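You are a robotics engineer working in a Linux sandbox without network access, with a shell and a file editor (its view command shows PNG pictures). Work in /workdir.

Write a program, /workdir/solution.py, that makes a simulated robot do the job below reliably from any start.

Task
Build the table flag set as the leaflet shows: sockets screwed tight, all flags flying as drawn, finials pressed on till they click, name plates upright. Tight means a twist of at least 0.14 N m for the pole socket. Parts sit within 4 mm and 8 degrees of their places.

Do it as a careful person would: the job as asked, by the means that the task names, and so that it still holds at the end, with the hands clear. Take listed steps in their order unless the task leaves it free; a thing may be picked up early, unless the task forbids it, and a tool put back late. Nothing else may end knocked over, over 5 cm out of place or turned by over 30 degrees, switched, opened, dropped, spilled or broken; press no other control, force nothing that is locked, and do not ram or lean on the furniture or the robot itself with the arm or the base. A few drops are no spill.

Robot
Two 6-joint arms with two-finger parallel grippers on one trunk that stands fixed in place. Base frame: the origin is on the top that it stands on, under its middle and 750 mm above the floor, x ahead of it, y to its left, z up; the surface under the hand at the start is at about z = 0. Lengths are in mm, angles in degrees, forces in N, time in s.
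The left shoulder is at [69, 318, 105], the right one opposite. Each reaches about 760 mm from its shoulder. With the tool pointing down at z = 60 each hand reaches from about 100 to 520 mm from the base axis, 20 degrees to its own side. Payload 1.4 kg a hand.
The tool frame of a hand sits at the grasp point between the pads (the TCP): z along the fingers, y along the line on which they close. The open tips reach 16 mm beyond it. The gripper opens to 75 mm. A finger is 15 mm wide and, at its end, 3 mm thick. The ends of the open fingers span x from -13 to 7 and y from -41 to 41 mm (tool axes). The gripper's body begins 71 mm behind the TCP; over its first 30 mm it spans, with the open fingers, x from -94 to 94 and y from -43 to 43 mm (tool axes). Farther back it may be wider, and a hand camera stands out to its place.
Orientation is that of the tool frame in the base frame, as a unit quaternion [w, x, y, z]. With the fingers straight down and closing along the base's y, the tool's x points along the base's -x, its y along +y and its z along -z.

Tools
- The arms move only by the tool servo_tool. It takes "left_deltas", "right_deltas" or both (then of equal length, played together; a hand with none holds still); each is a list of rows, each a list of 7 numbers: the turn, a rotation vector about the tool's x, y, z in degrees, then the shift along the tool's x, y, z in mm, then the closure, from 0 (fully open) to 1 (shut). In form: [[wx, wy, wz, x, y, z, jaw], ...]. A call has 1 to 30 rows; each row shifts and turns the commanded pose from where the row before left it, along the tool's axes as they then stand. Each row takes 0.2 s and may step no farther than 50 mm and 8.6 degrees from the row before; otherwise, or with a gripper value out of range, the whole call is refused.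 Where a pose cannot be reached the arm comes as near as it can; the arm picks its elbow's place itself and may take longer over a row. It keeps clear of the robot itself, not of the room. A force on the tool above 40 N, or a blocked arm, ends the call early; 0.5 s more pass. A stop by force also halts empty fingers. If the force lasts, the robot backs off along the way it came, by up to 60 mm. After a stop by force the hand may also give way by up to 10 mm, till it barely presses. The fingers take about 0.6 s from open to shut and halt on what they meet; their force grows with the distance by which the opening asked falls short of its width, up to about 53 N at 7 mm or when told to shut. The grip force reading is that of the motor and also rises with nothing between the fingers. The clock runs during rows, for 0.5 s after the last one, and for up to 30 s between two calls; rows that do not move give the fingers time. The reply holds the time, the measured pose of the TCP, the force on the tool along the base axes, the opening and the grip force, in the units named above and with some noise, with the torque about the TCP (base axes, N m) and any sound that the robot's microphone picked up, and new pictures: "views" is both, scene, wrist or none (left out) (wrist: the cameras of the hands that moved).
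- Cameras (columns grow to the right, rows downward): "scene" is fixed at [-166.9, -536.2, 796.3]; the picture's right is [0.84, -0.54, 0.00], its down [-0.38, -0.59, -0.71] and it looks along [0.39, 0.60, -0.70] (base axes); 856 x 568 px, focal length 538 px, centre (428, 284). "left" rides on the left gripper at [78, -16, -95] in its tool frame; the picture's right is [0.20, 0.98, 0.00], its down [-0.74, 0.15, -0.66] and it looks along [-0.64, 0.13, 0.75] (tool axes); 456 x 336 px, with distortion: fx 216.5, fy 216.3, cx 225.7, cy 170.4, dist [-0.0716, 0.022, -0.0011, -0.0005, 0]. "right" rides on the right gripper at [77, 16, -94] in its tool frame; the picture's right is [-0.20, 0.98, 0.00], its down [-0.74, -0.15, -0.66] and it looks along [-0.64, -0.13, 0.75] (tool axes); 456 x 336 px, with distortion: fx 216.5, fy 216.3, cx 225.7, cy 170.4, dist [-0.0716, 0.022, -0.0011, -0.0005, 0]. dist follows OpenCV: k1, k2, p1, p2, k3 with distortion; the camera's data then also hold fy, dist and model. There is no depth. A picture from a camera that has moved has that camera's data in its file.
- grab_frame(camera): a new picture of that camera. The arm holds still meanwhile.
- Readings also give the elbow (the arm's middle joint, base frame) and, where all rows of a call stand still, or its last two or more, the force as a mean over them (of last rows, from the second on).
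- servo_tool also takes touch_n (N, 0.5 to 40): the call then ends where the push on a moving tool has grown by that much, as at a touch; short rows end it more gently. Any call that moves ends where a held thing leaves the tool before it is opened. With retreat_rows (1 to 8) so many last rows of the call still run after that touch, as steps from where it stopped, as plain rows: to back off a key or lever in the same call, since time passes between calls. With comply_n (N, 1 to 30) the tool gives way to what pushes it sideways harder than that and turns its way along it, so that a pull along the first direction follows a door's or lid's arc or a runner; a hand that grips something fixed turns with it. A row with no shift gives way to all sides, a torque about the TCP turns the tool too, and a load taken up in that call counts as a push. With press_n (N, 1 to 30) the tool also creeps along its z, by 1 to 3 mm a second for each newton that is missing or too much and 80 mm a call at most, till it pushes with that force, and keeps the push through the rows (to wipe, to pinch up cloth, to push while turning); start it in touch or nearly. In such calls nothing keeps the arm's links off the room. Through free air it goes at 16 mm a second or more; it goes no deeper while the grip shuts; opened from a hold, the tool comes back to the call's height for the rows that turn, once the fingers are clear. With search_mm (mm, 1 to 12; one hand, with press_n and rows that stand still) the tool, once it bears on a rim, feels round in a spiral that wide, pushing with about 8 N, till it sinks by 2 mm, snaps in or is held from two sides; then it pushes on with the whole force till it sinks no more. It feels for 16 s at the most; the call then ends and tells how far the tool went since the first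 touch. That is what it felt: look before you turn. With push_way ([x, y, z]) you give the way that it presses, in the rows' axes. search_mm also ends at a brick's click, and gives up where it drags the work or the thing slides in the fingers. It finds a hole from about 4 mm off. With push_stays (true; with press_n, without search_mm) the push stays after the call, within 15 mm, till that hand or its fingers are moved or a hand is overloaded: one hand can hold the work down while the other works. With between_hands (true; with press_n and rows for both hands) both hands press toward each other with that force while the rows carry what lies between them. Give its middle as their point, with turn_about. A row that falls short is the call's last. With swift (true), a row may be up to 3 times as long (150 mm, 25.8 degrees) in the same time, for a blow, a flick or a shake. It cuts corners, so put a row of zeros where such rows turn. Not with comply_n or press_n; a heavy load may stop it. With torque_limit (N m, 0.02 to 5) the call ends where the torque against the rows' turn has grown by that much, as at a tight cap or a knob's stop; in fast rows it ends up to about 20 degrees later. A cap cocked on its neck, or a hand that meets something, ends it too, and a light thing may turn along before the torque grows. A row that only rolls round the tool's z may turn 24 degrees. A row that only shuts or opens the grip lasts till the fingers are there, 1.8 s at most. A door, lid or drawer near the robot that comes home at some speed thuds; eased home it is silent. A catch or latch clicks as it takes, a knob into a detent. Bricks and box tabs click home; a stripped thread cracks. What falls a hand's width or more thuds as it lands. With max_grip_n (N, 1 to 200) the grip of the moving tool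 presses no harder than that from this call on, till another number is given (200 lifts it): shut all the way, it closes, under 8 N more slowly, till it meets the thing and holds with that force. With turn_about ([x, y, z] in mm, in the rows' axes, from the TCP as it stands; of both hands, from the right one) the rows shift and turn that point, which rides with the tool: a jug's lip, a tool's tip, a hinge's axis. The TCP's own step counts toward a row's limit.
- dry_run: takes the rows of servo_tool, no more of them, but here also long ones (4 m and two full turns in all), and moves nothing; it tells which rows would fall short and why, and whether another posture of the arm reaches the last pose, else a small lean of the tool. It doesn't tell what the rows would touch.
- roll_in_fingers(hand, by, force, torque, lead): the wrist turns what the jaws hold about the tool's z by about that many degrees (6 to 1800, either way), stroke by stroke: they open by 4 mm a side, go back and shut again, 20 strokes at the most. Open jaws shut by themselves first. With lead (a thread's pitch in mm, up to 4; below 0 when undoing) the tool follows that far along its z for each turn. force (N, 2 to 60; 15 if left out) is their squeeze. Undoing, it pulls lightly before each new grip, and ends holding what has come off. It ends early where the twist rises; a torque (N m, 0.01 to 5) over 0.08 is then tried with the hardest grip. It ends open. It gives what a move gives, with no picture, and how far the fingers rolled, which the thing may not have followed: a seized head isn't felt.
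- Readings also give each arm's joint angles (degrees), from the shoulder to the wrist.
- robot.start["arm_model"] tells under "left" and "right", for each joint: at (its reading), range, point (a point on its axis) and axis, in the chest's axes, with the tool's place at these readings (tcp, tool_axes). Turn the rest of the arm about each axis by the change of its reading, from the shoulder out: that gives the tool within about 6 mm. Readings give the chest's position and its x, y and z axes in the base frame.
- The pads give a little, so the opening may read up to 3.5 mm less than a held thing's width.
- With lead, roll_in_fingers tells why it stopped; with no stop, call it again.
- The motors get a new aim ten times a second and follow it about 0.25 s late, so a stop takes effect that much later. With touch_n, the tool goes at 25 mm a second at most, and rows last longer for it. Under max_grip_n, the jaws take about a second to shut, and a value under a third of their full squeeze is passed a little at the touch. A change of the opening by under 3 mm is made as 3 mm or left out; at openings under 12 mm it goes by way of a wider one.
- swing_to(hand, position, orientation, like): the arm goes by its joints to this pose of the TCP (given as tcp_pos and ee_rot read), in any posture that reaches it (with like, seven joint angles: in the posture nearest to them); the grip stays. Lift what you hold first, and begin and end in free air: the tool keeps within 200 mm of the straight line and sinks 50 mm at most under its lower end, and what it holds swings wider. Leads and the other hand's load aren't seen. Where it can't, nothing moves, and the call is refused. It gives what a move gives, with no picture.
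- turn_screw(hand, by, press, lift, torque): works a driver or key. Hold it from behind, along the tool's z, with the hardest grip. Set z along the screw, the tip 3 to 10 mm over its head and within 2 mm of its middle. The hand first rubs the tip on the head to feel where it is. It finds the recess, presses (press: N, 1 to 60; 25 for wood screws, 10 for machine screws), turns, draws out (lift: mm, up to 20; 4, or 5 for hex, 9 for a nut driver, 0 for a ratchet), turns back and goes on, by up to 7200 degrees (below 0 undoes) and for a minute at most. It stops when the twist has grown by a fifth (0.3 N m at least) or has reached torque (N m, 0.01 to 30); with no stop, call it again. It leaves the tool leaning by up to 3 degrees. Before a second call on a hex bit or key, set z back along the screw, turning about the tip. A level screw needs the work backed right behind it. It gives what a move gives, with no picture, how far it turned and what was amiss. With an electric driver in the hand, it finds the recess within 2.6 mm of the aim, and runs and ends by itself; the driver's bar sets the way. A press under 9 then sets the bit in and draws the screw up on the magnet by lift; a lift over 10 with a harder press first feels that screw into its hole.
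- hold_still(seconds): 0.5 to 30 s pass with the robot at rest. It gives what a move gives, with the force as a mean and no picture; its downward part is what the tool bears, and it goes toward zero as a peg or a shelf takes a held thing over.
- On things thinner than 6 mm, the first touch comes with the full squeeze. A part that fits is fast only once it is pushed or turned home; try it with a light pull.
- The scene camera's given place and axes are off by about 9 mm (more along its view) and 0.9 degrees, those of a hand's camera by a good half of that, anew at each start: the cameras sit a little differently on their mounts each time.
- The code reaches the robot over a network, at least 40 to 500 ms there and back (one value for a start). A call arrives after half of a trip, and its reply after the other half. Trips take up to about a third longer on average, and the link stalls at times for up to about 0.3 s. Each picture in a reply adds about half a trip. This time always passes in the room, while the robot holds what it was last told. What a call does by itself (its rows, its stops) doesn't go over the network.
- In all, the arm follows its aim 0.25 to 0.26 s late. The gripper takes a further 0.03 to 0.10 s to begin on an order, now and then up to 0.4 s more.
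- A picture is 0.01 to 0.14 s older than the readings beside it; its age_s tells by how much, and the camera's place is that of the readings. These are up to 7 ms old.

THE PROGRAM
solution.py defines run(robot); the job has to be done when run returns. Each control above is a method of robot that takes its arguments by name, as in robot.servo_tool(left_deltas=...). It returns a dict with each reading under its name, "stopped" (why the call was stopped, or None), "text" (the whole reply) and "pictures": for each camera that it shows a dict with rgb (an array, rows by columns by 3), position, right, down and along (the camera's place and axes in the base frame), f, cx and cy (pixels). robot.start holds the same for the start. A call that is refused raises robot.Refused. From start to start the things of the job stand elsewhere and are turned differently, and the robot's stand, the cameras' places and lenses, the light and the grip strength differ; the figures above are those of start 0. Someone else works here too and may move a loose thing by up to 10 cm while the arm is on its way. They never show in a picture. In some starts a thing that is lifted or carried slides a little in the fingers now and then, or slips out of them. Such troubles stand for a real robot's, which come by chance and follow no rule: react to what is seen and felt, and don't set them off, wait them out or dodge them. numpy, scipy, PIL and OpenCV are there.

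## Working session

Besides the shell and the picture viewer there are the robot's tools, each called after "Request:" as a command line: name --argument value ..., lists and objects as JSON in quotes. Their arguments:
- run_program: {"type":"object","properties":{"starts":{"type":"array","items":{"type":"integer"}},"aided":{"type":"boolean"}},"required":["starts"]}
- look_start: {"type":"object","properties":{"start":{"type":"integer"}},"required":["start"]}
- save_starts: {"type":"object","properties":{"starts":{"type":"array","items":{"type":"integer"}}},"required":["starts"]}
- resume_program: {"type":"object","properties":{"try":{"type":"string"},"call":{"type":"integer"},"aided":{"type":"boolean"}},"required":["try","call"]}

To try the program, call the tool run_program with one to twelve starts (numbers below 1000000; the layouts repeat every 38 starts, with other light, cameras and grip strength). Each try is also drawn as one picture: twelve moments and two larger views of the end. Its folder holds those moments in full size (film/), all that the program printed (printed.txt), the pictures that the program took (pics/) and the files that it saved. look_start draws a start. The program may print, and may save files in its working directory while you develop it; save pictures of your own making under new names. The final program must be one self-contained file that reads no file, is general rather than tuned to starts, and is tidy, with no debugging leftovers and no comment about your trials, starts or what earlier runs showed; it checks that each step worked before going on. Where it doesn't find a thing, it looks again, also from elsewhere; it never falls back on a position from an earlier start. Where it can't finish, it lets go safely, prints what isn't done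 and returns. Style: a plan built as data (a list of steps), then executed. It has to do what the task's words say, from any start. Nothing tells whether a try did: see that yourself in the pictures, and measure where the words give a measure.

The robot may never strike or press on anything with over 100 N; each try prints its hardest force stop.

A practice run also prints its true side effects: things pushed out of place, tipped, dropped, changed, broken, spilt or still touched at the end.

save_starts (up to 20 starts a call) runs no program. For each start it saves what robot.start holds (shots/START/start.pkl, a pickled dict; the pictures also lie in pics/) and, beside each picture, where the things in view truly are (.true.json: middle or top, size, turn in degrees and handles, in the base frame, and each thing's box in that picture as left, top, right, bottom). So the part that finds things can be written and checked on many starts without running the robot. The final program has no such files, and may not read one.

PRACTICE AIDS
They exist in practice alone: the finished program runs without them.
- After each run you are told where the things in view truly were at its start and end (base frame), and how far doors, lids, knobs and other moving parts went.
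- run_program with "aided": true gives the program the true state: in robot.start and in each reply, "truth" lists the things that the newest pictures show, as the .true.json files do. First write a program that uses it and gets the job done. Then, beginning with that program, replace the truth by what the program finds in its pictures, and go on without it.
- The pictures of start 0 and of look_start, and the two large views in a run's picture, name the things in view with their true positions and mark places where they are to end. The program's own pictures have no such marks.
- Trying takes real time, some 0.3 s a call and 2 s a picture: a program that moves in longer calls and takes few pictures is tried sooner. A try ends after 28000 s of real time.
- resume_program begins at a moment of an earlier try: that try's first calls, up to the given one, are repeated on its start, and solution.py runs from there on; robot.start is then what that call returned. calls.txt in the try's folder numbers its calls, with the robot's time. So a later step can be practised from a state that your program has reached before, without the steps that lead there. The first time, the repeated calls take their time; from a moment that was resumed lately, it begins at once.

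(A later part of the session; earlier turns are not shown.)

```bash
cd /workdir && grep -h "pole scores\|plate scores" runs/036_*/out.txt runs/037_*/out.txt | awk '{print $1,$2,$3,$4,$5,$6,$7,$8}' | sed 's/(known//; s/),//' | awk '{k=$1; s=$NF; print k, int(s*10)/10}' | sort | uniq -c; cat src/p_flags.py
```

```text
      1 China 0.6
      2 China 0.7
      4 China 0.8
      6 China 0.9
     13 Germany 0.9
      2 pole 0.2
      1 pole 0.3
      1 pole 0.4
      2 pole 0.5
      4 pole 0.6
      5 pole 0.7
      5 pole 0.8
      3 pole 0.9
      1 pole 1
      4 pole 1.1
      4 pole 1.2
      3 pole 1.4
      1 pole 1.5
      3 pole 1.6
      1 pole 1.7
      2 pole 1.8
      3 pole 1.9
      1 pole 11.5
      1 pole 13.4
      1 pole 14.5
      1 pole 14.7
      2 pole 16.3
      1 pole 16.6
      1 pole 17.1
      1 pole 18.1
      1 pole 18.4
      1 pole 19.2
      1 pole 2
      1 pole 2.3
      1 pole 2.4
      1 pole 2.7
      1 pole 2.8
      1 pole 2.9
      1 pole 20.4
      2 pole 21
      1 pole 21.8
      1 pole 23.5
      1 pole 23.8
      1 pole 24.6
      1 pole 25
      1 pole 25.4
      1 pole 26.1
      1 pole 26.7
      1 pole 28.5
      1 pole 29.9
      1 pole 3
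      1 pole 3.2
      1 pole 3.7
      1 pole 33.4
      1 pole 4.2
      1 pole 4.3
      1 pole 4.5
      1 pole 4.7
      2 pole 6.9
      1 pole 8.4
      2 pole 8.8


# ---------------------------------------------------------------- flags

def both_ways(angles):
    return np.outer((1, -1), angles).ravel()


SLEEVE_GRIPS = Grips(FLAGS[0], 14.6, 28, 20, lambda x, height, tilt, depth: ((height - 30) / 20) ** 2 + ((abs(tilt) - 65) / 50) ** 2 + ((depth - 6) / 7) ** 2,
                     [0], (22, 36, 48), ROUND, both_ways(range(30, 151, 10)), (4, 9), rolls=True)
PINCH_GRIPS = Grips(FLAGS[0], 14.6, 22, 20, lambda x, height, tilt, depth: 8 / np.maximum(overhang(tilt, depth), 0.1) + ((height - 30) / 20) ** 2 + ((abs(tilt) - 90) / 16) ** 2,
                    [0], (18, 30, 42), both_ways([*range(52, 73, 4), *range(108, 129, 4)]), both_ways(range(70, 111, 10)), np.arange(11.5, 16, 0.7), press=2.5, rolls=True)
CLOTH_GRIPS = Grips(FLAGS[0], 1.2, 18, 20, lambda x, height, tilt, depth: 1 + ((x - 30) / 35) ** 2 + ((abs(tilt) - 55) / 60) ** 2,
                    (25, 50, 78), (14, 30, 46), (0, 180), np.arange(-170, 171, 10), (8,))
FLAG_END_GRIPS = Grips(FLAGS[0], 60, 72, 15, lambda x, height, tilt, depth: 2 + ((depth - 8) / 7) ** 2,
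                       [0], [0], (0, 180), np.arange(-180, 180, 7.5), (6, 9.5, 12), shift(z=30) @ turn(X, 90))
FLAG_GRIPS = (SLEEVE_GRIPS, PINCH_GRIPS, CLOTH_GRIPS, FLAG_END_GRIPS)
FLAG_RESTS = tuple((lying, (0, -10, 10)) for lying in FLAGS[0].rests[1:])
CLOTH_TOP = COLLAR_TOP + 58
PULL = 110.0  # how far a hand draws one flag from another; most of it only bends the soft arms


def free_swing(cell, flag, k):
    """The angles from the base's x, to either side, at which a flag can hang on its pole and still be swung home."""
    angles = np.arange(0, 360, 10)
    balls = moved_balls(seat(cell, STUDS[k], COLLAR_TOP) @ turn(Z, angles), flag.kind.balls)
    free = gap_to_things(balls, cell.others(flag, cell.mounted[POLE, k])) > 2
    return np.r_[0, angles[1:][np.cumprod(free[1:]) > 0], -angles[1:][np.cumprod(free[:0:-1]) > 0]]


def flag_errand(cell, flag, k):
    yaws = np.unique(wrap(free_swing(cell, flag, k)))
    goals = seat(cell, STUDS[k], COLLAR_TOP) @ turn(Z, yaws)

    def move(arm, grips, grasps, costs):
        return None if grips is FLAG_END_GRIPS else cheapest_move(
            cell, arm, flag, grips, grasps, costs, goals, (yaws != 0) + np.abs(yaws) / 70, POLE_TOP - COLLAR_TOP + 17)

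    return Errand(flag, FLAG_GRIPS, 40, move, FLAG_RESTS)


def covered(cell, flag):
    """Whether another loose flag lies on this one."""
    others = [other for other in cell.loose(*FLAGS) if other is not flag]
    rising = moved_balls(shift(z=np.array([10, 20, 30])) @ flag.pose, flag.kind.balls)
    return not cell.holder(flag) and gap_to_things(rising, others).min() < -0.5


def wedging(poses, other):
    """How deep the cloth of a flag at these poses is in the sleeve of another, or the other's cloth in its sleeve."""
    cloth, relative = np.column_stack(grid(np.linspace(7, 91, 22), [0], np.linspace(2, 58, 15))), inverse(other.pose) @ poses
    return -np.min([FLAGS[0].solids[0].distance(carry(T, cloth)).min(-1) for T in (relative, inverse(relative))], 0)


def stuck_to(flag, flags, depth=2.5):
    return [other for other in flags if other is not flag and wedging(flag.pose, other) > depth]


def way_out(flag, other):
    """The direction, in a flag's frame and along the cloth that is stuck, in which it soonest comes free of another."""
    cloth = min((flag, other), key=lambda one: (other if one is flag else flag).distance(carry(one.pose, one.kind.balls[:, :3])).min())
    ways = (cloth.pose @ turn(Y, np.arange(0, 360, 15)))[:, :3, X]
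    stuck = wedging(pose(position=ways[:, None] * np.arange(100, -1, -4)[:, None]) @ flag.pose, other) > -3
    return ways[(stuck.argmax(1) + 10 * ways @ unit(flag.middle() - other.middle())).argmax()] @ flag.pose[:3, :3]


def pull_apart(cell, knot):
    """Lifts flags that are stuck together, passes them on till a hand has a firm grip on the midmost, and pulls the others off it."""
    poses, links = {flag: flag.pose for flag in knot}, {flag: len(stuck_to(flag, knot)) for flag in knot}
    first = easiest(cell, [Errand(flag, FLAG_GRIPS[:3], 40, any_grip) for flag in knot])
    arm = fetch(cell, first.thing.kind, lambda *_: first, None).arm
    while len(poses) > 1:
        arm.riders = {flag: inverse(poses[arm.held]) @ at for flag, at in poses.items() if flag is not arm.held}
        arm.set_opening(0)
        midmost = links[arm.held] >= len(poses) - 1
        flag, pulls = (min if midmost else max)(arm.riders, key=links.get), midmost and arm.grips is not PINCH_GRIPS
        away = PULL * way_out(flag, arm.held) * pulls
        print("    tangle", arm.name, arm.held.kind.name, flag.kind.name, pulls, away)
        meet(cell, arm, Errand(flag, (CLOTH_GRIPS, SLEEVE_GRIPS), 0, any_grip), away)
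        taker, arm.riders = cell.other(arm), {other: at for other, at in arm.riders.items() if other is not flag}
        if not pulls:
            taker.riders = {other: inverse(poses[flag]) @ at for other, at in poses.items() if other is not flag}
            hand_over(cell, arm)
            arm = taker
            continue
        for hand in cell.arms:
            hand.set_opening(0, max_grip_n=200)
        start, goal = taker.tool, flag.pose @ shift(*away) @ taker.grasp
        for share in np.linspace(0.1, 1, 10):
            taker.follow(taker.postures(nudge(start, offset(goal, start) * np.linspace(share - 0.1, share, 4)[1:, None])))
            print("    pull", share * PULL, offset(taker.tool, start), taker.force, taker.width, arm.width)
        del poses[flag]
        cell.busy = None
        check_grip(taker)
        put_away(cell, taker)
    put_away(cell, arm)


def untangle_flags(cell):
    flags = cell.all(*FLAGS)
    for count in range(4):
        for arm in cell.arms:
            if arm.held is not None:
                put_away(cell, arm)
        for flag in flags:
            if count or cell.troubles or stuck_to(flag, flags, -3):
                locate(cell, flag)
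        knot = [flag for flag in flags if stuck_to(flag, flags)]
        if not knot:
            return
        pull_apart(cell, knot)
    raise Trouble("the flags don't come apart")


def hang_flag(cell, k):
    flag = cell.all(FLAGS[k])[0]
    if covered(cell, flag) and not cell.troubles:
        raise Trouble(f"the {flag.kind.name} lies under another")
    move = fetch(cell, FLAGS[k], flag_errand, k)
    arm = move.arm
    print("    flag yaw", heading(inverse(cell.base.pose) @ move.goal), arm.grips.width, arm.grips.opening)
    insert(cell, move, Thing(BARE_TOP, seat(cell, STUDS[k], POLE_TOP)), POLE_TOP - COLLAR_TOP, (1.3, 1.3), 10, watched=True)
    lower(arm, seat(cell, STUDS[k], COLLAR_TOP), POLE_TOP - COLLAR_TOP, 20, max_grip_n=4)
    let_go(arm)
    flag.pose, cell.mounted[flag.kind, k] = seat(cell, STUDS[k], COLLAR_TOP) @ turn(Z, heading(inverse(cell.base.pose) @ flag.pose)), flag
    withdraw(arm)


def sight_flag(cell, k):
    """Finds how a flag hangs on its pole, and gives its angle from the base's x."""
    flag, pole = cell.mounted[FLAGS[k], k], cell.mounted[POLE, k]
    hung = seat(cell, STUDS[k], COLLAR_TOP) @ turn(Z, heading(inverse(cell.base.pose) @ flag.pose))
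    views, others = [], cell.others(flag, pole)
    for count in (2, 1, 1):
        views = look_round(cell, carry(hung, [(35, 0, 40)])[0], 190, count, views, skip=[flag, pole], elevation=50)
        best = max((fit_thing(flag.kind, start, views, others, (1.5, 1.5, 1, 1.2, 1.2, 8), pivot=(0, 0, 0))
                    for start in [hung] + likely_turns(flag.kind, hung, views, np.arange(0, 360, 4))), key=lambda seen: seen.score + seen.support)
        print(f"    flag seen {best.score:.2f} {best.support:.2f}", untwist(inverse(seat(cell, STUDS[k], COLLAR_TOP)) @ best.pose))
        if best.support > 0.6:
            break
    if not best.support > 0.4:
        check_seat(cell, flag.kind, k)
        raise Trouble(f"the {flag.kind.name} is not to be seen on its pole")
    flag.pose = best.pose
    return heading(inverse(cell.base.pose) @ flag.pose)


def best_push(cell, k, start, end):
    """An arm and a path of its tool that push the cloth from one angle round to another, or else half of the way."""
    flag, axis, way = cell.mounted[FLAGS[k], k], seat(cell, STUDS[k], CLOTH_TOP), np.sign(end - start)
    axis[:2, 3] = flag.at(0, 0, 52)[:2] if abs(start) < 30 else cell.mounted[POLE, k].at(0, 0, 135)[:2]

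    def path(postures, radius, angles):
        return touching_poses(axis @ turn(Z, angles) @ shift(radius) @ turn(Z, 90 - 90 * way), postures, 13)

    choices = []
    for share, radius, arm in itertools.product((1, 0.5), (72, 55, 38), cell.free_arms()):
        if choices and share < 1:
            break
        ends = start - 12 * way, start + share * (end - start)
        space = cell.space(arm, arm.hand(0), [flag])
        space.things.append(obstacle("sleeve", flag.kind.solids[:1], flag.pose))
        cost, posture = best_poke(space, path(POKES, radius, np.linspace(*ends, int(abs(ends[1] - ends[0]) / 25) + 2)), 40)
        if np.isfinite(cost):
            angles = ends[0] + (ends[1] - ends[0]) * np.r_[0, eased(int(abs(ends[1] - ends[0]) / 3) + 3)]
            choices.append((cost + (72 - radius) / 12, arm, path(posture[None], radius, angles)[0]))
    if not choices:
        raise Trouble(f"no finger gets to the {flag.kind.name}")
    return min(choices, key=lambda choice: choice[0])[1:]


def fly_flag(cell, k, within=2.5, goal=0):
    """Swings a flag round its pole with a fingertip till it flies along the base, or at an angle to it; tells how many pushes that took."""
    flag, end = cell.mounted[FLAGS[k], k], None
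    for count in range(8):
        angle, cell.zones = sight_flag(cell, k), []
        if abs(angle - goal) < max(within, 0.7 * count):
            return count
        end = goal if end is None or abs(angle - goal) > 8 else np.clip(end - 0.8 * angle, -5, 5)
        swing = free_swing(cell, flag, k)
        if not swing.min() - 20 < angle < swing.max() + 20:
            angle -= np.sign(angle) * 360
        arm, tools = best_push(cell, k, angle, end)
        print("    push", arm.name, angle, 180 - lean(tools[0]), len(tools))
        cell.go(arm, arm.postures(shift(z=POKE_RISE) @ tools[0]), 0)
        poke(arm, tools)
        flag.pose = seat(cell, STUDS[k], COLLAR_TOP) @ turn(Z, goal)
        cell.zones = [obstacle("swing of the cloth", [lathe([(0, 93), (60, 93)])], flag.pose)]
    raise Trouble(f"the {flag.kind.name} doesn't stay where it is pushed")


def fit_flag(cell, k):
    if (FLAGS[k], k) not in cell.mounted:
        hang_flag(cell, k)
    fly_flag(cell, k)


def check_flags(cell):
    """Looks at every flag again, and sets right those that have been brushed aside."""
    for _ in range(3):
        if not sum(fly_flag(cell, k, 3.6) for k in (2, 1, 0)):
            return
    raise Trouble("the flags don't all stay along the base")
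```

```bash
cd /workdir && cat src/m_fitting.py; cat off.py; cat t56.py; cat feas.py
```

```text
# ---------------------------------------------------------------- bringing a part into its seat

HOVER = 3.0


def seat(cell, place, height):
    return cell.base.pose @ shift(*place, height)


def sight_base(cell, views, point):
    """Sets the base, with all that is on it, to where the views show it near a point."""
    seen = sight_stand(cell, cell.base, views, point)
    if seen.support < 0.45:
        cell.lost.add(cell.base)
        raise Trouble("the base has moved")
    if seen.support > 0:
        move_along(cell, cell.base, seen.pose)


def by_base(cell, view, point):
    """The view, moved so that it shows the base where that is taken to be."""
    seen = sight_stand(cell, cell.base, [view], point)
    return view.moved(cell.base.pose @ inverse(seen.pose), 0.4) if seen.support > 0.45 else view


def check_seat(cell, kind, k, view=None):
    """Makes sure from two sides that a part is in its seat. One that is found elsewhere counts as loose again."""
    part = cell.mounted[kind, k]
    in_base = inverse(cell.base.pose) @ part.pose

    def misplaced(seen):
        rises = carry(seen, kind.corners)[:, Z] - carry(cell.base.pose @ in_base, kind.corners)[:, Z]
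        print("    in seat?", kind.name, rises.max(), (inverse(cell.base.pose @ in_base) @ seen)[:3, 3])
        return np.abs(rises).max() > 4.5 or length((inverse(cell.base.pose @ in_base) @ seen)[:2, 3]) > 5

    if view:
        sight_base(cell, [view], part.pose[:3, 3])
        views = [view, by_base(cell, cell.look_at(part.pose[:3, 3] + 35 * UP, 180, skip=[part], square_to=view, elevation=40), part.pose[:3, 3])]
        seen = fit_thing(kind, part.pose, views, cell.others(part), (1.5, 1.5, 2, 3, 3, 3), (5, 3, 2))
        print(f"    seat support {seen.support:.2f}")
        if seen.support > 0.65 and not misplaced(seen.pose):
            return
    views, found = locate(cell, part), part.pose
    if length(found[:3, 3] - (cell.base.pose @ in_base)[:3, 3]) < 30:
        sight_base(cell, views, found[:3, 3])
    part.pose = found if misplaced(found) else cell.base.pose @ in_base
    if misplaced(found):
        del cell.mounted[kind, k]
        raise Trouble(f"the {kind.name} is not in its seat")


def sight_top(top, views, part):
    """Sets the top of a pole to where the views show it under a held part; tells whether they fix its place."""
    start = best_shift(top.kind.drawn, top.pose, [view.without([part]) for view in views], 12)
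    fit = fit_outline(top.kind.drawn, start, views, (2, 2, 2, 1, 1, 0.1), part.pieces(), (3, 2, 2))
    print(f"    top seen {fit.support:.2f} n {fit.count}", fit.pose[:3, 3] - top.pose[:3, 3], fit.spread[:3], "from foot", fit.pose[:3, 3] - part.pose[:3, 3])
    if fit.support > 0.5:
        top.pose, top.support = pose(top.pose[:3, :3], fit.pose[:3, 3]), fit.support
    return fit.support > 0.5 and fit.spread[:2].max() < 0.7


def likeliest_spot(misses, capture, sight_line):
    """Where a hole most likely is, from its supposed place, after the part has met its rim at these spots.

    The flatter the camera's line of sight, the less it tells about the distance."""
    steps = np.arange(-8, 8.1, 0.25)
    spots, along = np.dstack(np.meshgrid(steps, steps)), unit(sight_line[:2])
    stretch = np.clip(1.3 * length(sight_line[:2]) / abs(sight_line[Z]), 1, 2.5)
    belief = (1 + (length(spots - (spots @ along)[..., None] * along * (1 - 1 / stretch)) / 2) ** 2) ** -2.5
    for miss in misses:
        belief *= 1 - 0.92 * np.exp(-length((spots - miss) / capture) ** 4)
    return spots.reshape(-1, 2)[cv2.GaussianBlur(belief, (0, 0), sigmaX=2 * capture[0], sigmaY=2 * capture[1]).argmax()]


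def insert(cell, move, target, rim, capture, probe, watched=False):
    """Feels the held part into a hole or onto a pin of the target, whose rim lies that high above the move's goal.

    capture is how far off the part may be along the target's x and y, and probe how far below the rim it is sent.
    Where it is to be watched, where its own camera looks too flatly, or after misses, the other hand looks on from the side."""
    arm, part = move.arm, move.arm.held
    at_rim = inverse(target.pose) @ move.goal @ shift(z=rim)

    def tool(height):
        return target.pose @ shift(*aside, height) @ at_rim @ arm.grasp

    def place():
        return (inverse(target.pose) @ part.pose)[:3, 3] - at_rim[:3, 3]

    def line_up(height, tries):
        return arm.line_up(tool(height), -UP, 0.45 * min(capture), tries, inverse(arm.grasp)[:3, 3])

    def take_sight(helped):
        """Looks where the target lies under the part, and gives the line of sight."""
        views = [check_grip(arm)]
        sight_line = (inverse(target.pose) @ views[0].camera)[:3, 3] - at_rim[:3, 3]
        for _ in range(2):
            views += side_views(cell, arm, views) if helped or unit(sight_line)[Z] < 0.5 else []
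            if len(views) > 1:
                fit_grasp(arm, views)
                arm.taken = arm.grasp
            if target is cell.base:
                sight_base(cell, views, (target.pose @ at_rim)[:3, 3])
            if target is cell.base or sight_top(target, views, part):
                break
        if target is not cell.base and not target.support > 0.5:
            cell.lost.add(min(cell.all(POLE), key=lambda pole: pole.distance(target.pose[None, :3, 3])))
            raise Trouble("the top of the pole is not to be seen")
        return UP if len(views) > 1 else sight_line

    def peck():
        """Lowers the part, shaking it a little if it stands on the rim, and tells whether it went in."""
        above = place()
        arm.glide(shift(z=-above[Z] - probe) @ arm.tool, 3)
        first = place()
        if place()[Z] > -0.55 * probe:
            arm.servo(arm.aim + SHAKE)
        if -0.15 * probe > place()[Z] > -0.55 * probe:
            push(arm, 4)
        print("    peck", aside, "above", above, "reached", first, place(), arm.force)
        misses.append(above[:2])
        return place()[Z] < -0.55 * probe and length(place()[:2] / np.add(capture, 6)) < 1

    aside = np.zeros(2)
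    cell.go(arm, arm.postures(tool(HOVER + 14)))
    if target is cell.base:
        sight_base(cell, [check_grip(arm)], (target.pose @ at_rim)[:3, 3])
    for series in range(4):
        aside, misses = np.zeros(2), []
        arm.renew_aim(120)
        line_up(HOVER + 4 * (target is not cell.base), 1)
        sight_line = take_sight(watched or series > 0)
        for _ in range(2 + series if target is cell.base else 1 + series // 2):
            aside = likeliest_spot(misses, np.array(capture), sight_line)
            if line_up(HOVER, 4) > 3:
                arm.stale = np.inf
            elif peck():
                return
            arm.glide(shift(z=HOVER + 9 - place()[Z]) @ arm.tool, 5)
            if arm.stale == np.inf:
                break
    raise Trouble(f"the {part.kind.name} doesn't find its seat")


def push(arm, force, at=None, **options):
    """Bears straight down with a force, where the tool is or at another pose, shaking the joints so that all of it comes through."""
    posture = arm.joints if at is None else arm.postures(at)
    aim = (arm.read if at is None else arm.build.read_joints(posture, 0)) + arm.push_offset(posture, force)
    aims = np.concatenate([np.linspace(arm.aim, aim, int(np.abs(aim - arm.aim).max() / 2) + 4)[1:], aim + 0.6 * SHAKE])
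    if force and arm.first_short(aims) is not None or arm.drive(aims, **options):
        arm.shunned.append(posture)
        raise Trouble(f"the {arm.name} arm can't bear down in that posture")


def lower(arm, rest, rim, drop, **options):
    """Slides the held part from a rim that high straight down to the height of a pose, or so near it that it may drop the rest."""
    top, height = arm.tool, rest[2, 3]
    for _ in range(8):
        left = arm.held.pose[2, 3] - height
        goal = shift(z=arm.tool[2, 3] - top[2, 3] - min(left + 2, 22)) @ top
        arm.glide(goal, 4, **options)
        if arm.tool[2, 3] - goal[2, 3] > 5 and arm.held.pose[2, 3] - height < rim - 14:
            arm.servo(arm.aim + SHAKE)
        print("    lower", arm.held.pose[2, 3] - height, offset(arm.tool, top), arm.force, arm.reply[arm.name + "_grasp_force"], arm.width)
        if length(offset(arm.tool, top)[:2]) > 3.9:
            raise Trouble(f"the {arm.held.kind.name} goes down beside its seat")
        if left < 20 or arm.tool[2, 3] - goal[2, 3] > 8:
            break
    if arm.held.pose[2, 3] - height > drop:
        raise Trouble(f"the {arm.held.kind.name} sticks on its way down")
# off.load(run, ck) -> the cell as checkpointed, without a robot
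import S,pickle,time
from S import *
np.set_printoptions(precision=1,suppress=True,linewidth=170)
def _named():
    out={}
    for k,v in vars(S).items():
        if isinstance(v,type) and v.__module__=='S' or isinstance(v,(Kind,Thing,Grips)): out[k]=v
        elif isinstance(v,(tuple,list)) and v and isinstance(v[0],(Kind,Thing,Grips)): out.update({f'{k}{i}':x for i,x in enumerate(v)})
    return out
def load(run,ck):
    named=_named(); named['robot']=None
    class U(pickle.Unpickler):
        def persistent_load(s,k): return named[k]
    with open(f'/workdir/runs/{run}/ck_{ck:04d}.pkl','rb') as f:
        pickle.load(f); cell,state=U(f).load()
    cell.busy=None
    for a in cell.arms: a.riders=getattr(a,'riders',{})
    return cell
from off import *
import feas
for run,ck,kind,k in (('037_start57',770,FINIAL,2),('037_start59',625,FLAGS[0],0),('037_start62',839,FINIAL,2),('037_start63',388,SOCKET,2)):
    cell=load(run,ck); print(run); cell.troubles=0
    for t in cell.loose(kind):
        k=[k for k in range(3) if (kind,k) not in cell.mounted][0]
        e=feas.ERR[kind](cell,t,k)
        for n in range(3):
            t0=time.time(); c=best_shove(cell,e)
            if not c: print('none',time.time()-t0); break
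            t.pose=c[2]@t.pose; m=next_move(cell,e,t,len(e.rests))
            print(c[0].name,c[2][:3,3],180-lean(c[1][0]),m and m.cost,time.time()-t0)
            if m: break
# feas.py [starts]: plans the whole job offline from the cell as it was after taking stock
import sys,glob,re,off
from off import *
def first(start):
    d=sorted(glob.glob(f'/workdir/runs/03[3-9]_start{start}')+glob.glob(f'/workdir/runs/0[4-9]?_start{start}'))
    for r in d:
        for fn in sorted(glob.glob(r+'/ck_*.pkl')):
            c=pickle.load(open(fn,'rb'))
            if 'screw' in c[4]:
                cell=load(r.split('/')[-1],c[2]); cell.zones=[]; cell.troubles=0
                for a in cell.arms: a.shunned=[]; a.stale=0; a.read=mirrored(PARKED,a.side)-a.build.zero; a.width=a.opening=75
                return cell
ERR={SOCKET:socket_errand,POLE:pole_errand,FINIAL:finial_errand,**{f:flag_errand for f in FLAGS},**{p:plate_errand for p in PLATES}}
def final(cell,kind,k):
    return {SOCKET:seat(cell,STUDS[k],SOCKET_SEATED),POLE:seat(cell,STUDS[k],POLE_SEATED),FINIAL:leaning_top(cell,k)@shift(z=-9)}.get(kind,seat(cell,STUDS[k],COLLAR_TOP) if kind in FLAGS else seat(cell,SLOTS[k%2],PLATE_SEATED))
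def simulate(cell,hook=None):
    out=[]
    for step in make_plan():
        if not step.kind: continue
        kind,k=step.kind,step.place
        for t in cell.loose(kind):
            if kind in (SOCKET,FINIAL,POLE): t.pose=squared_up(t.pose)
        e=easiest(cell,[ERR[kind](cell,t,k) for t in cell.loose(kind)]); th=e.thing; s=''
        for n in range(4):
            m=next_move(cell,e,th,len(e.rests))
            if m is None:
                s+='X'+('p' if not holds(cell,e,th) else 'g')+str(th.middle()[:2].round().astype(int))
                if hook: hook(cell,e)
                break
            s+=m.arm.name[0]+(f'{m.cost:.0f}' if n==0 else '')
            if m.resting is None: break
            th.pose=m.resting
        th.pose=final(cell,kind,k); cell.mounted[kind,k]=th
        if kind is SOCKET:
            try: a,g=best_stroke(cell,th); s+=f'/{len(g)}' if len(g)<15 else ''
            except Trouble: s+='/Xs'
        if kind in FLAGS:
            for a in (8,-8):
                try: best_push(cell,k,a,0)
                except Trouble: s+='/Xpush'
        out.append(kind.name[:2]+':'+s)
    return out
if __name__=='__main__':
    for s in map(int,sys.argv[1:]):
        t=time.time(); cell=first(s)
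        if cell: print(s,s%38,' '.join(simulate(cell)),f'{time.time()-t:.0f}s',flush=True)
```

```bash
cd /workdir && cat > e7.py <<'EOF'
from ed import *
sub('s_plan',"step.troubles % 2 == 0 and len(part.kind.rests) > 1)","step.troubles % 2 == 0 and part.kind in (SOCKET, FINIAL, *FLAGS))")
sub('l_handling',"""            found = [known] + search(kind, views, spot - reach, spot + reach, others)
""","""            racked = kind in (POLE, *PLATES) and known.support > 0.6
            found = [known] + ([] if racked else search(kind, views, spot - reach, spot + reach, others))
""")
sub('l_handling',"""    for rest in arm.held.kind.rests[::-1]:
        for move""","""    for rest in arm.held.kind.rests[:0:-1] if arm.held.kind is POLE else arm.held.kind.rests[::-1]:
        for move""")
EOF
python e7.py && python build.py && cat > t61.py <<'EOF'
from off import *
import feas,itertools,glob
for s in (63,25,34):
    cell=feas.first(s)
    if not cell: print(s,'none'); continue
    b=cell.all(POLE_BOARD)[0]; print(s,'board',b.pose[:3,3],heading(b.pose))
    poles=cell.all(POLE); print([p.pose[:3,3] for p in poles])
    for t in cell.loose(SOCKET):
        t.pose=squared_up(t.pose); e=socket_errand(cell,t,0)
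        m=next_move(cell,e,t,2); print(t.middle(),lean(t.pose),m and m.cost)
        if m: continue
        for n in (1,2,3):
            for c in itertools.combinations(range(3),n):
                keep=cell.things; cell.things=[x for x in keep if x not in [poles[i] for i in c]]
                m=next_move(cell,e,t,2); print('  without',c,m and (m.cost,m.arm.name,m.grips.width))
                cell.things=keep
EOF
python t61.py; ls runs | tr '\n' ' '
```

```text
63 board [293.3 394.6  -0.2] 0.06170255245916604
[array([234.9, 464.5,   6.3]), array([293.3, 463.8,   6.2]), array([353., 464.,   7.])]
[425.9 321.2  13.1] 100.60872781747213 9.035357202361329
[181.4 513.2  12.5] 91.98863339793368 11.582110063889193
[336.3 501.2  19.5] 102.48792967029637 None
  without (0,) None
  without (1,) None
  without (2,) (np.float64(25.162423776745534), 'left', 38)
  without (0, 1) None
  without (0, 2) (np.float64(25.162423776745534), 'left', 38)
  without (1, 2) (np.float64(25.162423776745534), 'left', 38)
  without (0, 1, 2) (np.float64(25.40235159979919), 'left', 38)
25 none
34 none
003_start0 004_start0 004_start16 005_start0 006_start0 007_start0 008_start0 009_start0 010_start1 010_start3 011_start12 011_start18 011_start25 011_start34 011_start36 011_start7 012_start1 012_start18 013_start1 014_start1 015_start1 016_start1 017_start1 018_start1 019_start1 020_start1 021_start1 022_start1 023_start1 024_start1 025_start1 026_start1 027_start1 028_start1 029_start1 030_start1 031_start1 032_start1 033_start40 033_start41 033_start42 033_start43 033_start44 033_start45 034_start0 034_start1 035_start45 036_start46 036_start47 036_start48 036_start49 036_start50 036_start51 036_start52 036_start53 036_start54 036_start55 037_start56 037_start57 037_start58 037_start59 037_start60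 037_start61 037_start62 037_start63 037_start64 037_start65 038_start63 
```

```bash
cd /workdir && cat > e8.py <<'EOF'
from ed import *
sub('l_handling',"""            thing.pose, thing.score = best.pose, best.score
""","""            reversed_pole = kind is POLE and best.pose[:3, Z] @ thing.pose[:3, Z] < -0.5  # its ends look all but alike
            thing.pose, thing.score = best.pose @ (shift(z=kind.size[Z] + 3.4) @ turn(X, 180) if reversed_pole else np.eye(4)), best.score
""")
sub('l_handling',"0) - thing.kind.size.max() / 2\n    worth","0) - min(thing.kind.size.max() / 2, 50)\n    worth")
sub('l_handling',"""            move = cheapest(cheapest_move(cell, arm, thing, grips, grasps, costs, goals, (tilt / 12) ** 2, LIFT)
""","""            free = gap_to_things(moved_balls(shift(z=FAR) @ goals, thing.kind.balls) - (0, 0, FAR - 20, 0), cell.others(thing)) > 9
            move = cheapest(cheapest_move(cell, arm, thing, grips, grasps, costs, goals[free], (tilt[free] / 12) ** 2, LIFT)
""".replace("moved_balls(shift(z=FAR) @ goals, thing.kind.balls) - (0, 0, FAR - 20, 0)","moved_balls(shift(z=12) @ goals, thing.kind.balls)"))
between('l_handling',"    shoves = 0\n","        if not move:\n            raise Trouble(f\"no way is found to move",'''    helps = 0
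    for _ in range(12):
        holder = cell.holder(thing)
        if not holder:
            views = locate(cell, thing)
            thing.pose = squared_up(thing.pose) if kind in (SOCKET, FINIAL, POLE) else thing.pose
        move = next_move(cell, errand, thing, len(errand.rests))
        if (not move or len(thing.missed) > 1) and not holder and helps < 5 and (kind in (SOCKET, FINIAL) or lean(thing.pose) > 45):
            helps += 1
            if shove(cell, errand, views) or lay_down_pole(cell, thing):
                continue
''')
sub('l_handling',"""        for move in resting_moves(cell, arm.held, options, rest, (0, -11, 10, -22, 20)):""","""        for move in resting_moves(cell, arm.held, options, rest, LYING_LEANS):""")
sub('l_handling',"LIFT, LOW_LIFT = 35.0, 20.0\n","LIFT, LOW_LIFT = 35.0, 20.0\nLYING_LEANS = (0, -11, 10, -22, 20)\n")
sub('n_sockets',"(SOCKET.rests[1], (0, -11, 10, -22, 20)))","(SOCKET.rests[1], LYING_LEANS))")
sub('o_poles',"POLE_SEATED, SOCKET_DEPTH","""POLE_PINCH_GRIPS = Grips(POLE, 7.7, 22, 30, lambda x, height, tilt, depth: 1.5 + ((height - 64) / 45) ** 2 + ((abs(tilt) - 90) / 25) ** 2 + (tilt > 0),
                         [0], (54, 64, 98), ROUND, both_ways(range(60, 121, 10)), (11, 13), press=2)
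POLE_SEATED, SOCKET_DEPTH""")
sub('o_poles',"""    return Errand(pole, (POLE_GRIPS,), 40, move)
""",'''    return Errand(pole, (POLE_GRIPS,) if lean(pole.pose) < 45 else (POLE_PINCH_GRIPS,), 40, move)


def lay_down_pole(cell, thing):
    """Lays the nearest pole that stands in the way to a thing on the table, where it can be taken again; tells whether there was one."""
    near = {pole: length((pole.middle() - thing.middle())[:2]) for pole in cell.loose(POLE) if lean(pole.pose) < 45}
    for pole in sorted((pole for pole in near if near[pole] < 110), key=near.get):
        views = locate(cell, pole)
        for move in itertools.islice(resting_moves(cell, pole, holds(cell, pole_errand(cell, pole, 1), pole), POLE.rests[1], (0, -5, 5, -10, 10)), 12):
            lying = Thing(POLE, move.resting)
            if next_move(cell, pole_errand(cell, lying, 1), lying, 0):
                print("    lay down", move.cost, move.resting[:3, 3], move.grasp[:3, 3], lean(move.grasp), lean(move.goal))
                pick(cell, pole, move, views, 40)
                set_down(cell, move, LIFT)
                return True
    return False
''')
sub('p_flags','''def both_ways(angles):
    return np.outer((1, -1), angles).ravel()


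''','')
sub('j_moves','''def overhang(''','''def both_ways(angles):
    return np.outer((1, -1), angles).ravel()


def overhang(''')
EOF
python e8.py && python build.py && grep -n "(0, -11, 10, -22, 20)" src/*; grep -n "class Kind" -A45 src/b_shapes.py; cat > t61.py <<'EOF'
from off import *
import feas,itertools,glob
cell=feas.first(63)
t=cell.loose(SOCKET)[2]
pole=cell.loose(POLE)[2]
t0=time.time()
for move in itertools.islice(resting_moves(cell, pole, holds(cell, pole_errand(cell, pole, 1), pole), POLE.rests[1], (0, -5, 5, -10, 10)), 12):
    lying = Thing(POLE, move.resting)
    m=[next_move(cell, pole_errand(cell, lying, k), lying, 0) for k in range(3)]
    print(move.cost,move.resting[:3,3],heading(move.resting,Z),move.grasp[:3,3],lean(move.grasp),lean(move.goal),[x and (round(x.cost,1),round(lean(x.grasp)),x.arm.name) for x in m],time.time()-t0)
EOF
python t61.py
```

```text
src/l_handling.py:367:LYING_LEANS = (0, -11, 10, -22, 20)
src/q_finials.py:9:FINIAL_RESTS = ((FINIAL.rests[0], (0, 8, -8, 15, -15)), (FINIAL.rests[1], (0, -11, 10, -22, 20)))
60:class Kind:
61-    """A sort of thing: its pieces, the colours that give it away, the ways it may rest, as (roll, pitch), and its inner edges."""
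62-
63-    def __init__(self, name, solids, colours=(), rests=((0, 0),), rims=()):
64-        self.name, self.solids, self.colours, self.drawn = name, solids, colours, solids + list(rims)
65-        self.corners = np.concatenate([solid.corners for solid in solids])
66-        self.balls = np.concatenate([solid.balls() for solid in solids])
67-        self.middle, self.size = (self.corners.min(0) + self.corners.max(0)) / 2, np.ptp(self.corners, axis=0)
68-        self.rests = np.array([turn(X, roll) @ turn(Y, pitch) @ shift(*-self.middle) for roll, pitch in rests])
69-        self.rests[:, 2, 3] -= carry(self.rests, self.corners)[..., 2].min(1)
70-        self.skin = {colour: np.zeros((0, 6)) for colour in colours}
71-        for solid in solids:
72-            if solid.colour in colours:
73-                points, normals = solid.skin(int(np.clip(solid.radius ** 2 / 25, 60, 900)))
74-                bare = np.all([other.distance(points + 0.05 * unit(normals)) > 0 for other in solids], 0)
75-                self.skin[solid.colour] = np.concatenate([self.skin[solid.colour], np.hstack([points, normals])[bare]])
76-        self.area = sum(length(skin[:, 3:]).sum() for skin in self.skin.values()) / 4
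77-
78-
79-@dataclass(eq=False)
80-class Thing:
81-    kind: Kind
82-    pose: np.ndarray
83-    score: float = 0.0
84-    support: float = 0.0
85-    tries: int = 0  # how often a hand has set out for it
86-    missed: tuple = ()  # the tool poses at which a grip on it has failed
87-
88-    def pieces(self):
89-        return [(solid, self.pose) for solid in self.kind.solids]
90-
91-    def merit(self):
92-        """How likely this pose is among others of the same thing, by the pictures and by the ways in which it can rest."""
93-        return self.score + np.nan_to_num(self.support) - 0.25 * ramp(np.abs(lean(self.kind.rests) - lean(self.pose)).min(), 8, 25)
94-
95-    def bounds(self):
96-        corners = carry(self.pose, self.kind.corners)
97-        return corners.min(0), corners.max(0)
98-
99-    def at(self, *point):
100-        return carry(self.pose, [point])[0]
101-
102-    def middle(self):
103-        return self.at(*self.kind.middle)
104-
105-    def distance(self, points):
11.599301781235846 [309.6 -56.3   6.5] 75.0 [ -4.6   4.6 107.7] 130.0 80.0 [(np.float64(4.6), 110, 'left'), (np.float64(5.0), 110, 'left'), (np.float64(5.3), 110, 'left')] 0.6039659976959229
5.667958780839801 [369.5 -48.4   6.5] 119.99999999999999 [ -4.6   4.6 107.7] 130.0 80.0 [(np.float64(4.6), 110, 'left'), (np.float64(4.9), 90, 'right'), (np.float64(5.3), 110, 'left')] 0.9545431137084961
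3.8436058586891777 [369.5  88.4   6.5] -120.00000000000001 [ -5.   -8.6 101.8] 110.0 80.0 [(np.float64(5.1), 110, 'left'), (np.float64(5.1), 110, 'right'), (np.float64(4.5), 110, 'right')] 1.3179504871368408
5.7130824588835605 [194.1 -55.9   6.5] 45.0 [ -4.6   4.6 107.7] 130.0 80.0 [(np.float64(4.6), 110, 'left'), (np.float64(4.6), 90, 'right'), (np.float64(5.3), 110, 'left')] 1.804438591003418
10.213379571972178 [326.3 -20.4   6.5] 165.0 [ -6.2  -1.7 141.6] 130.0 80.0 [(np.float64(4.6), 110, 'left'), (np.float64(4.6), 90, 'right'), (np.float64(4.5), 110, 'right')] 2.169257640838623
6.372258125738742 [305.9  55.9   6.5] -135.0 [ -3.2  -5.6 118.2] 100.0 80.0 [(np.float64(5.3), 110, 'left'), (np.float64(5.3), 110, 'left'), (np.float64(5.3), 110, 'left')] 2.5093774795532227
6.609531051682737 [150.5 151.6   6.5] 59.99999999999999 [ -6.2  -1.7 141.6] 130.0 80.0 [(np.float64(3.5), 110, 'left'), (np.float64(4.2), 100, 'left'), (np.float64(4.3), 110, 'left')] 2.9690258502960205
6.213889739642491 [269.  220.    6.5] 180.0 [ -4.6   4.6 107.7] 130.0 80.0 [(np.float64(4.6), 110, 'left'), (np.float64(5.7), 110, 'left'), (np.float64(5.4), 110, 'left')] 3.15397047996521
12.241304977822383 [169.6 296.3   6.5] -75.00000000000003 [ -6.2  -1.7 141.6] 130.0 80.0 [(np.float64(5.1), 100, 'left'), (np.float64(5.1), 100, 'left'), (np.float64(5.3), 110, 'left')] 3.361999988555908
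```

```bash
cd /workdir && cat > e9.py <<'EOF'
from ed import *
between('o_poles',"        for move in itertools.islice(resting_moves(cell, pole, holds","    return False\n",'''        moves = resting_moves(cell, pole, holds(cell, pole_errand(cell, pole, 1), pole), POLE.rests[1], (0, -5, 5, -10, 10))
        move = cheapest(move for move in itertools.islice(moves, 8) for lying in [Thing(POLE, move.resting)]
                        if next_move(cell, pole_errand(cell, lying, 1), lying, 0))
        if move:
            print("    lay down", move.cost, move.resting[:3, 3], move.grasp[:3, 3], lean(move.grasp), lean(move.goal))
            pick(cell, pole, move, views, 40)
            set_down(cell, move, LIFT)
            return True
''')
sub('q_finials',"(0, -11, 10, -22, 20)","LYING_LEANS")
EOF
python e9.py && cat src/o_poles.py | sed -n 1,40p && python build.py dev.py x3.py x5.py && python -c "import solution"
```

```text
# ---------------------------------------------------------------- poles

POLE_GRIPS = Grips(POLE, 7.7, 24, 30, lambda x, height, tilt, depth: ((height - 60) / 45) ** 2 + ((abs(tilt) - 55) / 40) ** 2 + ((depth - 5) / 7) ** 2 + (tilt > 0),
                   [0], (48, 56, 64, 100, 120, 140), ROUND, np.arange(-130, 131, 10), (2, 6, 10))
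POLE_PINCH_GRIPS = Grips(POLE, 7.7, 22, 30, lambda x, height, tilt, depth: 1.5 + ((height - 64) / 45) ** 2 + ((abs(tilt) - 90) / 25) ** 2 + (tilt > 0),
                         [0], (54, 64, 98), ROUND, both_ways(range(60, 121, 10)), (11, 13), press=2)
POLE_SEATED, SOCKET_DEPTH = 36.0, 24.0
COLLAR_TOP, POLE_TOP = POLE_SEATED + 83, POLE_SEATED + 158


def pole_errand(cell, pole, k):
    def move(arm, grips, grasps, costs):
        return cheapest_move(cell, arm, pole, grips, grasps, costs, all_round(seat(cell, STUDS[k], POLE_SEATED)), 0, 40)

    return Errand(pole, (POLE_GRIPS,) if lean(pole.pose) < 45 else (POLE_PINCH_GRIPS,), 40, move)


def lay_down_pole(cell, thing):
    """Lays the nearest pole that stands in the way to a thing on the table, where it can be taken again; tells whether there was one."""
    near = {pole: length((pole.middle() - thing.middle())[:2]) for pole in cell.loose(POLE) if lean(pole.pose) < 45}
    for pole in sorted((pole for pole in near if near[pole] < 110), key=near.get):
        views = locate(cell, pole)
        moves = resting_moves(cell, pole, holds(cell, pole_errand(cell, pole, 1), pole), POLE.rests[1], (0, -5, 5, -10, 10))
        move = cheapest(move for move in itertools.islice(moves, 8) for lying in [Thing(POLE, move.resting)]
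                        if next_move(cell, pole_errand(cell, lying, 1), lying, 0))
        if move:
            print("    lay down", move.cost, move.resting[:3, 3], move.grasp[:3, 3], lean(move.grasp), lean(move.goal))
            pick(cell, pole, move, views, 40)
            set_down(cell, move, LIFT)
            return True
    return False


def place_pole(cell, k):
    if (POLE, k) in cell.mounted:
        return check_seat(cell, POLE, k)
    move = fetch(cell, POLE, pole_errand, k)
    arm, pole = move.arm, move.arm.held
```

```bash
cd /workdir && python - <<'EOF'
from ed import *
sub('o_poles',"(POLE_GRIPS,) if lean(pole.pose) < 45 else (POLE_PINCH_GRIPS,), 40","(POLE_GRIPS, POLE_PINCH_GRIPS), 40")
EOF
python build.py dev.py x3.py x5.py && python -c "import solution"
```

```text
(no output)
```

Request:
run_program --starts '[56,60,74]' --aided true

```text
start 56: the program ran to its end; ended at 428 s after 252 calls; force stops 3, the hardest at 42 N; side effects: flag office is still touched; picture: runs/039_start56/film.png
truly, at the start (base frame, mm): flag set base middle [318.0, 9.0, 17.0], turned -168.0 degrees; flag pole middle [288.0, 365.0, 87.0], turned -90.0 degrees; chinese table flag middle [472.0, -322.0, 13.0], turned -127.0 degrees; flag pole middle [348.0, 365.0, 87.0], turned -90.0 degrees; office flag middle [308.0, -306.0, 16.0], turned -179.0 degrees; flag pole middle [408.0, 365.0, 87.0], turned -90.0 degrees; german table flag middle [348.0, -252.0, 37.0], turned -89.0 degrees; china name plate middle [348.0, -385.0, 25.0], turned 0.0 degrees; germany name plate middle [348.0, -350.0, 25.0], turned 0.0 degrees; pole socket middle [218.0, 254.0, 12.0], turned 126.0 degrees; finial middle [304.0, 331.0, 16.0], turned 129.0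 degrees; pole socket middle [437.0, 140.0, 14.0], turned 64.0 degrees; finial middle [350.0, 195.0, 16.0], turned 178.0 degrees; pole socket middle [351.0, 251.0, 22.0], turned -177.0 degrees; finial middle [269.0, 194.0, 16.0], turned 56.0 degrees; pole board middle [348.0, 295.0, 18.0], turned -90.0 degrees
truly, at the end (base frame, mm): flag set base middle [318.0, 9.0, 17.0], turned -168.0 degrees; chinese table flag middle [472.0, -322.0, 13.0], turned -127.0 degrees; office flag middle [303.0, -95.0, 92.0], turned -119.0 degrees; flag pole middle [408.0, 365.0, 87.0], turned -90.0 degrees; german table flag middle [355.0, -82.0, 47.0], turned 148.0 degrees; china name plate middle [348.0, -385.0, 25.0], turned 0.0 degrees; germany name plate middle [348.0, -350.0, 25.0], turned 0.0 degrees; pole socket middle [218.0, 254.0, 12.0], turned 126.0 degrees; finial middle [304.0, 331.0, 16.0], turned 129.0 degrees; flag board middle [348.0, -295.0, 21.0], turned -90.0 degrees; yellow plug middle [503.0, -175.0, 12.0], turned 85.0 degrees; blue plug middle [537.0, -205.0, 11.0], turned 2.0 degrees; grey plug middle [571.0, -185.0, 11.0], turned 2.0 degrees; green plug middle [605.0, -220.0, 11.0], turned 160.0 degrees; leaflet middle [603.0, 80.0, 133.0], turned -90.0 degrees; yellow lead middle [503.0, -385.0, 7.0]
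1 left; 3 troubles

start 60: the program ran to its end; ended at 659 s after 323 calls; force stops 4, the hardest at 42 N; side effects: flag germany is still touched; picture: runs/039_start60/film.png
truly, at the start (base frame, mm): flag set base middle [275.0, 2.0, 17.0], turned -136.0 degrees; flag pole middle [288.0, 365.0, 87.0], turned -90.0 degrees; chinese table flag middle [437.0, -245.0, 16.0], turned -107.0 degrees; flag pole middle [348.0, 365.0, 87.0], turned -90.0 degrees; office flag middle [288.0, -252.0, 37.0], turned -90.0 degrees; flag pole middle [408.0, 365.0, 87.0], turned -90.0 degrees; german table flag middle [387.0, -253.0, 14.0], turned 141.0 degrees; china name plate middle [348.0, -385.0, 25.0], turned 0.0 degrees; germany name plate middle [348.0, -350.0, 25.0], turned 0.0 degrees; pole socket middle [236.0, 302.0, 16.0], turned -163.0 degrees; finial middle [254.0, 348.0, 16.0], turned -108.0 degrees; pole socket middle [254.0, 423.0, 12.0], turned 47.0 degrees; finial middle [379.0, 237.0, 16.0], turned -16.0 degrees; pole socket middle [459.0, 181.0, 14.0], turned -82.0 degrees; finial middle [218.0, 201.0, 8.0], turned -155.0 degrees; pole board middle [348.0, 295.0, 18.0], turned -90.0 degrees
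truly, at the end (base frame, mm): flag set base middle [275.0, 2.0, 17.0], turned -136.0 degrees; flag pole middle [288.0, 365.0, 87.0], turned -90.0 degrees; chinese table flag middle [254.0, -69.0, 299.0], turned -20.0 degrees; office flag middle [288.0, -252.0, 37.0], turned -90.0 degrees; flag pole middle [408.0, 365.0, 87.0], turned -90.0 degrees; german table flag middle [276.0, -124.0, 318.0], turned -125.0 degrees; china name plate middle [348.0, -385.0, 25.0], turned 0.0 degrees; germany name plate middle [348.0, -350.0, 25.0], turned 0.0 degrees; pole socket middle [236.0, 302.0, 16.0], turned -163.0 degrees; finial middle [254.0, 348.0, 16.0], turned -108.0 degrees; pole socket middle [254.0, 423.0, 12.0], turned 47.0 degrees; finial middle [379.0, 237.0, 16.0], turned -16.0 degrees; pole socket middle [459.0, 181.0, 14.0], turned -82.0 degrees; finial middle [218.0, 201.0, 8.0], turned -155.0 degrees; flag board middle [348.0, -295.0, 21.0], turned -90.0 degrees; yellow plug middle [503.0, -175.0, 12.0], turned 85.0 degrees
1 left; 3 troubles

start 74: the program ran to its end; ended at 783 s after 406 calls; force stops 0; side effects: none; picture: runs/039_start74/film.png
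truly, at the start (base frame, mm): flag set base middle [259.0, 25.0, 17.0], turned -10.0 degrees; flag pole middle [238.0, 365.0, 87.0], turned -90.0 degrees; chinese table flag middle [352.0, -257.0, 16.0], turned 139.0 degrees; flag pole middle [298.0, 365.0, 87.0], turned -90.0 degrees; office flag middle [277.0, -309.0, 15.0], turned -8.0 degrees; flag pole middle [358.0, 365.0, 87.0], turned -90.0 degrees; german table flag middle [279.0, -267.0, 16.0], turned 164.0 degrees; china name plate middle [283.0, -385.0, 25.0], turned -8.0 degrees; germany name plate middle [288.0, -350.0, 25.0], turned -8.0 degrees; pole socket middle [379.0, 233.0, 20.0], turned 132.0 degrees; finial middle [258.0, 333.0, 16.0], turned 179.0 degrees; pole socket middle [191.0, 415.0, 12.0], turned 94.0 degrees; finial middle [206.0, 206.0, 16.0], turned 119.0 degrees; pole socket middle [406.0, 353.0, 16.0], turned -12.0 degrees; finial middle [179.0, 325.0, 8.0], turned 175.0 degrees; pole board middle [298.0, 295.0, 18.0], turned -90.0 degrees
truly, at the end (base frame, mm): flag set base middle [259.0, 25.0, 17.0], turned -10.0 degrees; flag pole middle [238.0, 365.0, 87.0], turned -90.0 degrees; chinese table flag middle [386.0, 539.0, 69.0], turned 142.0 degrees; flag pole middle [298.0, 365.0, 87.0], turned -90.0 degrees; office flag middle [328.0, 479.0, 33.0], turned -1.0 degrees; flag pole middle [358.0, 365.0, 87.0], turned -90.0 degrees; german table flag middle [325.0, 521.0, 32.0], turned 169.0 degrees; china name plate middle [283.0, -385.0, 25.0], turned -8.0 degrees; germany name plate middle [288.0, -350.0, 25.0], turned -8.0 degrees; pole socket middle [379.0, 233.0, 20.0], turned 132.0 degrees; finial middle [258.0, 333.0, 16.0], turned 179.0 degrees; pole socket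 middle [191.0, 415.0, 12.0], turned 94.0 degrees; finial middle [206.0, 206.0, 16.0], turned 119.0 degrees; pole socket middle [406.0, 353.0, 16.0], turned -12.0 degrees; finial middle [179.0, 325.0, 8.0], turned 175.0 degrees; yellow lead middle [453.0, -385.0, 7.0]
1 left; 3 troubles
```

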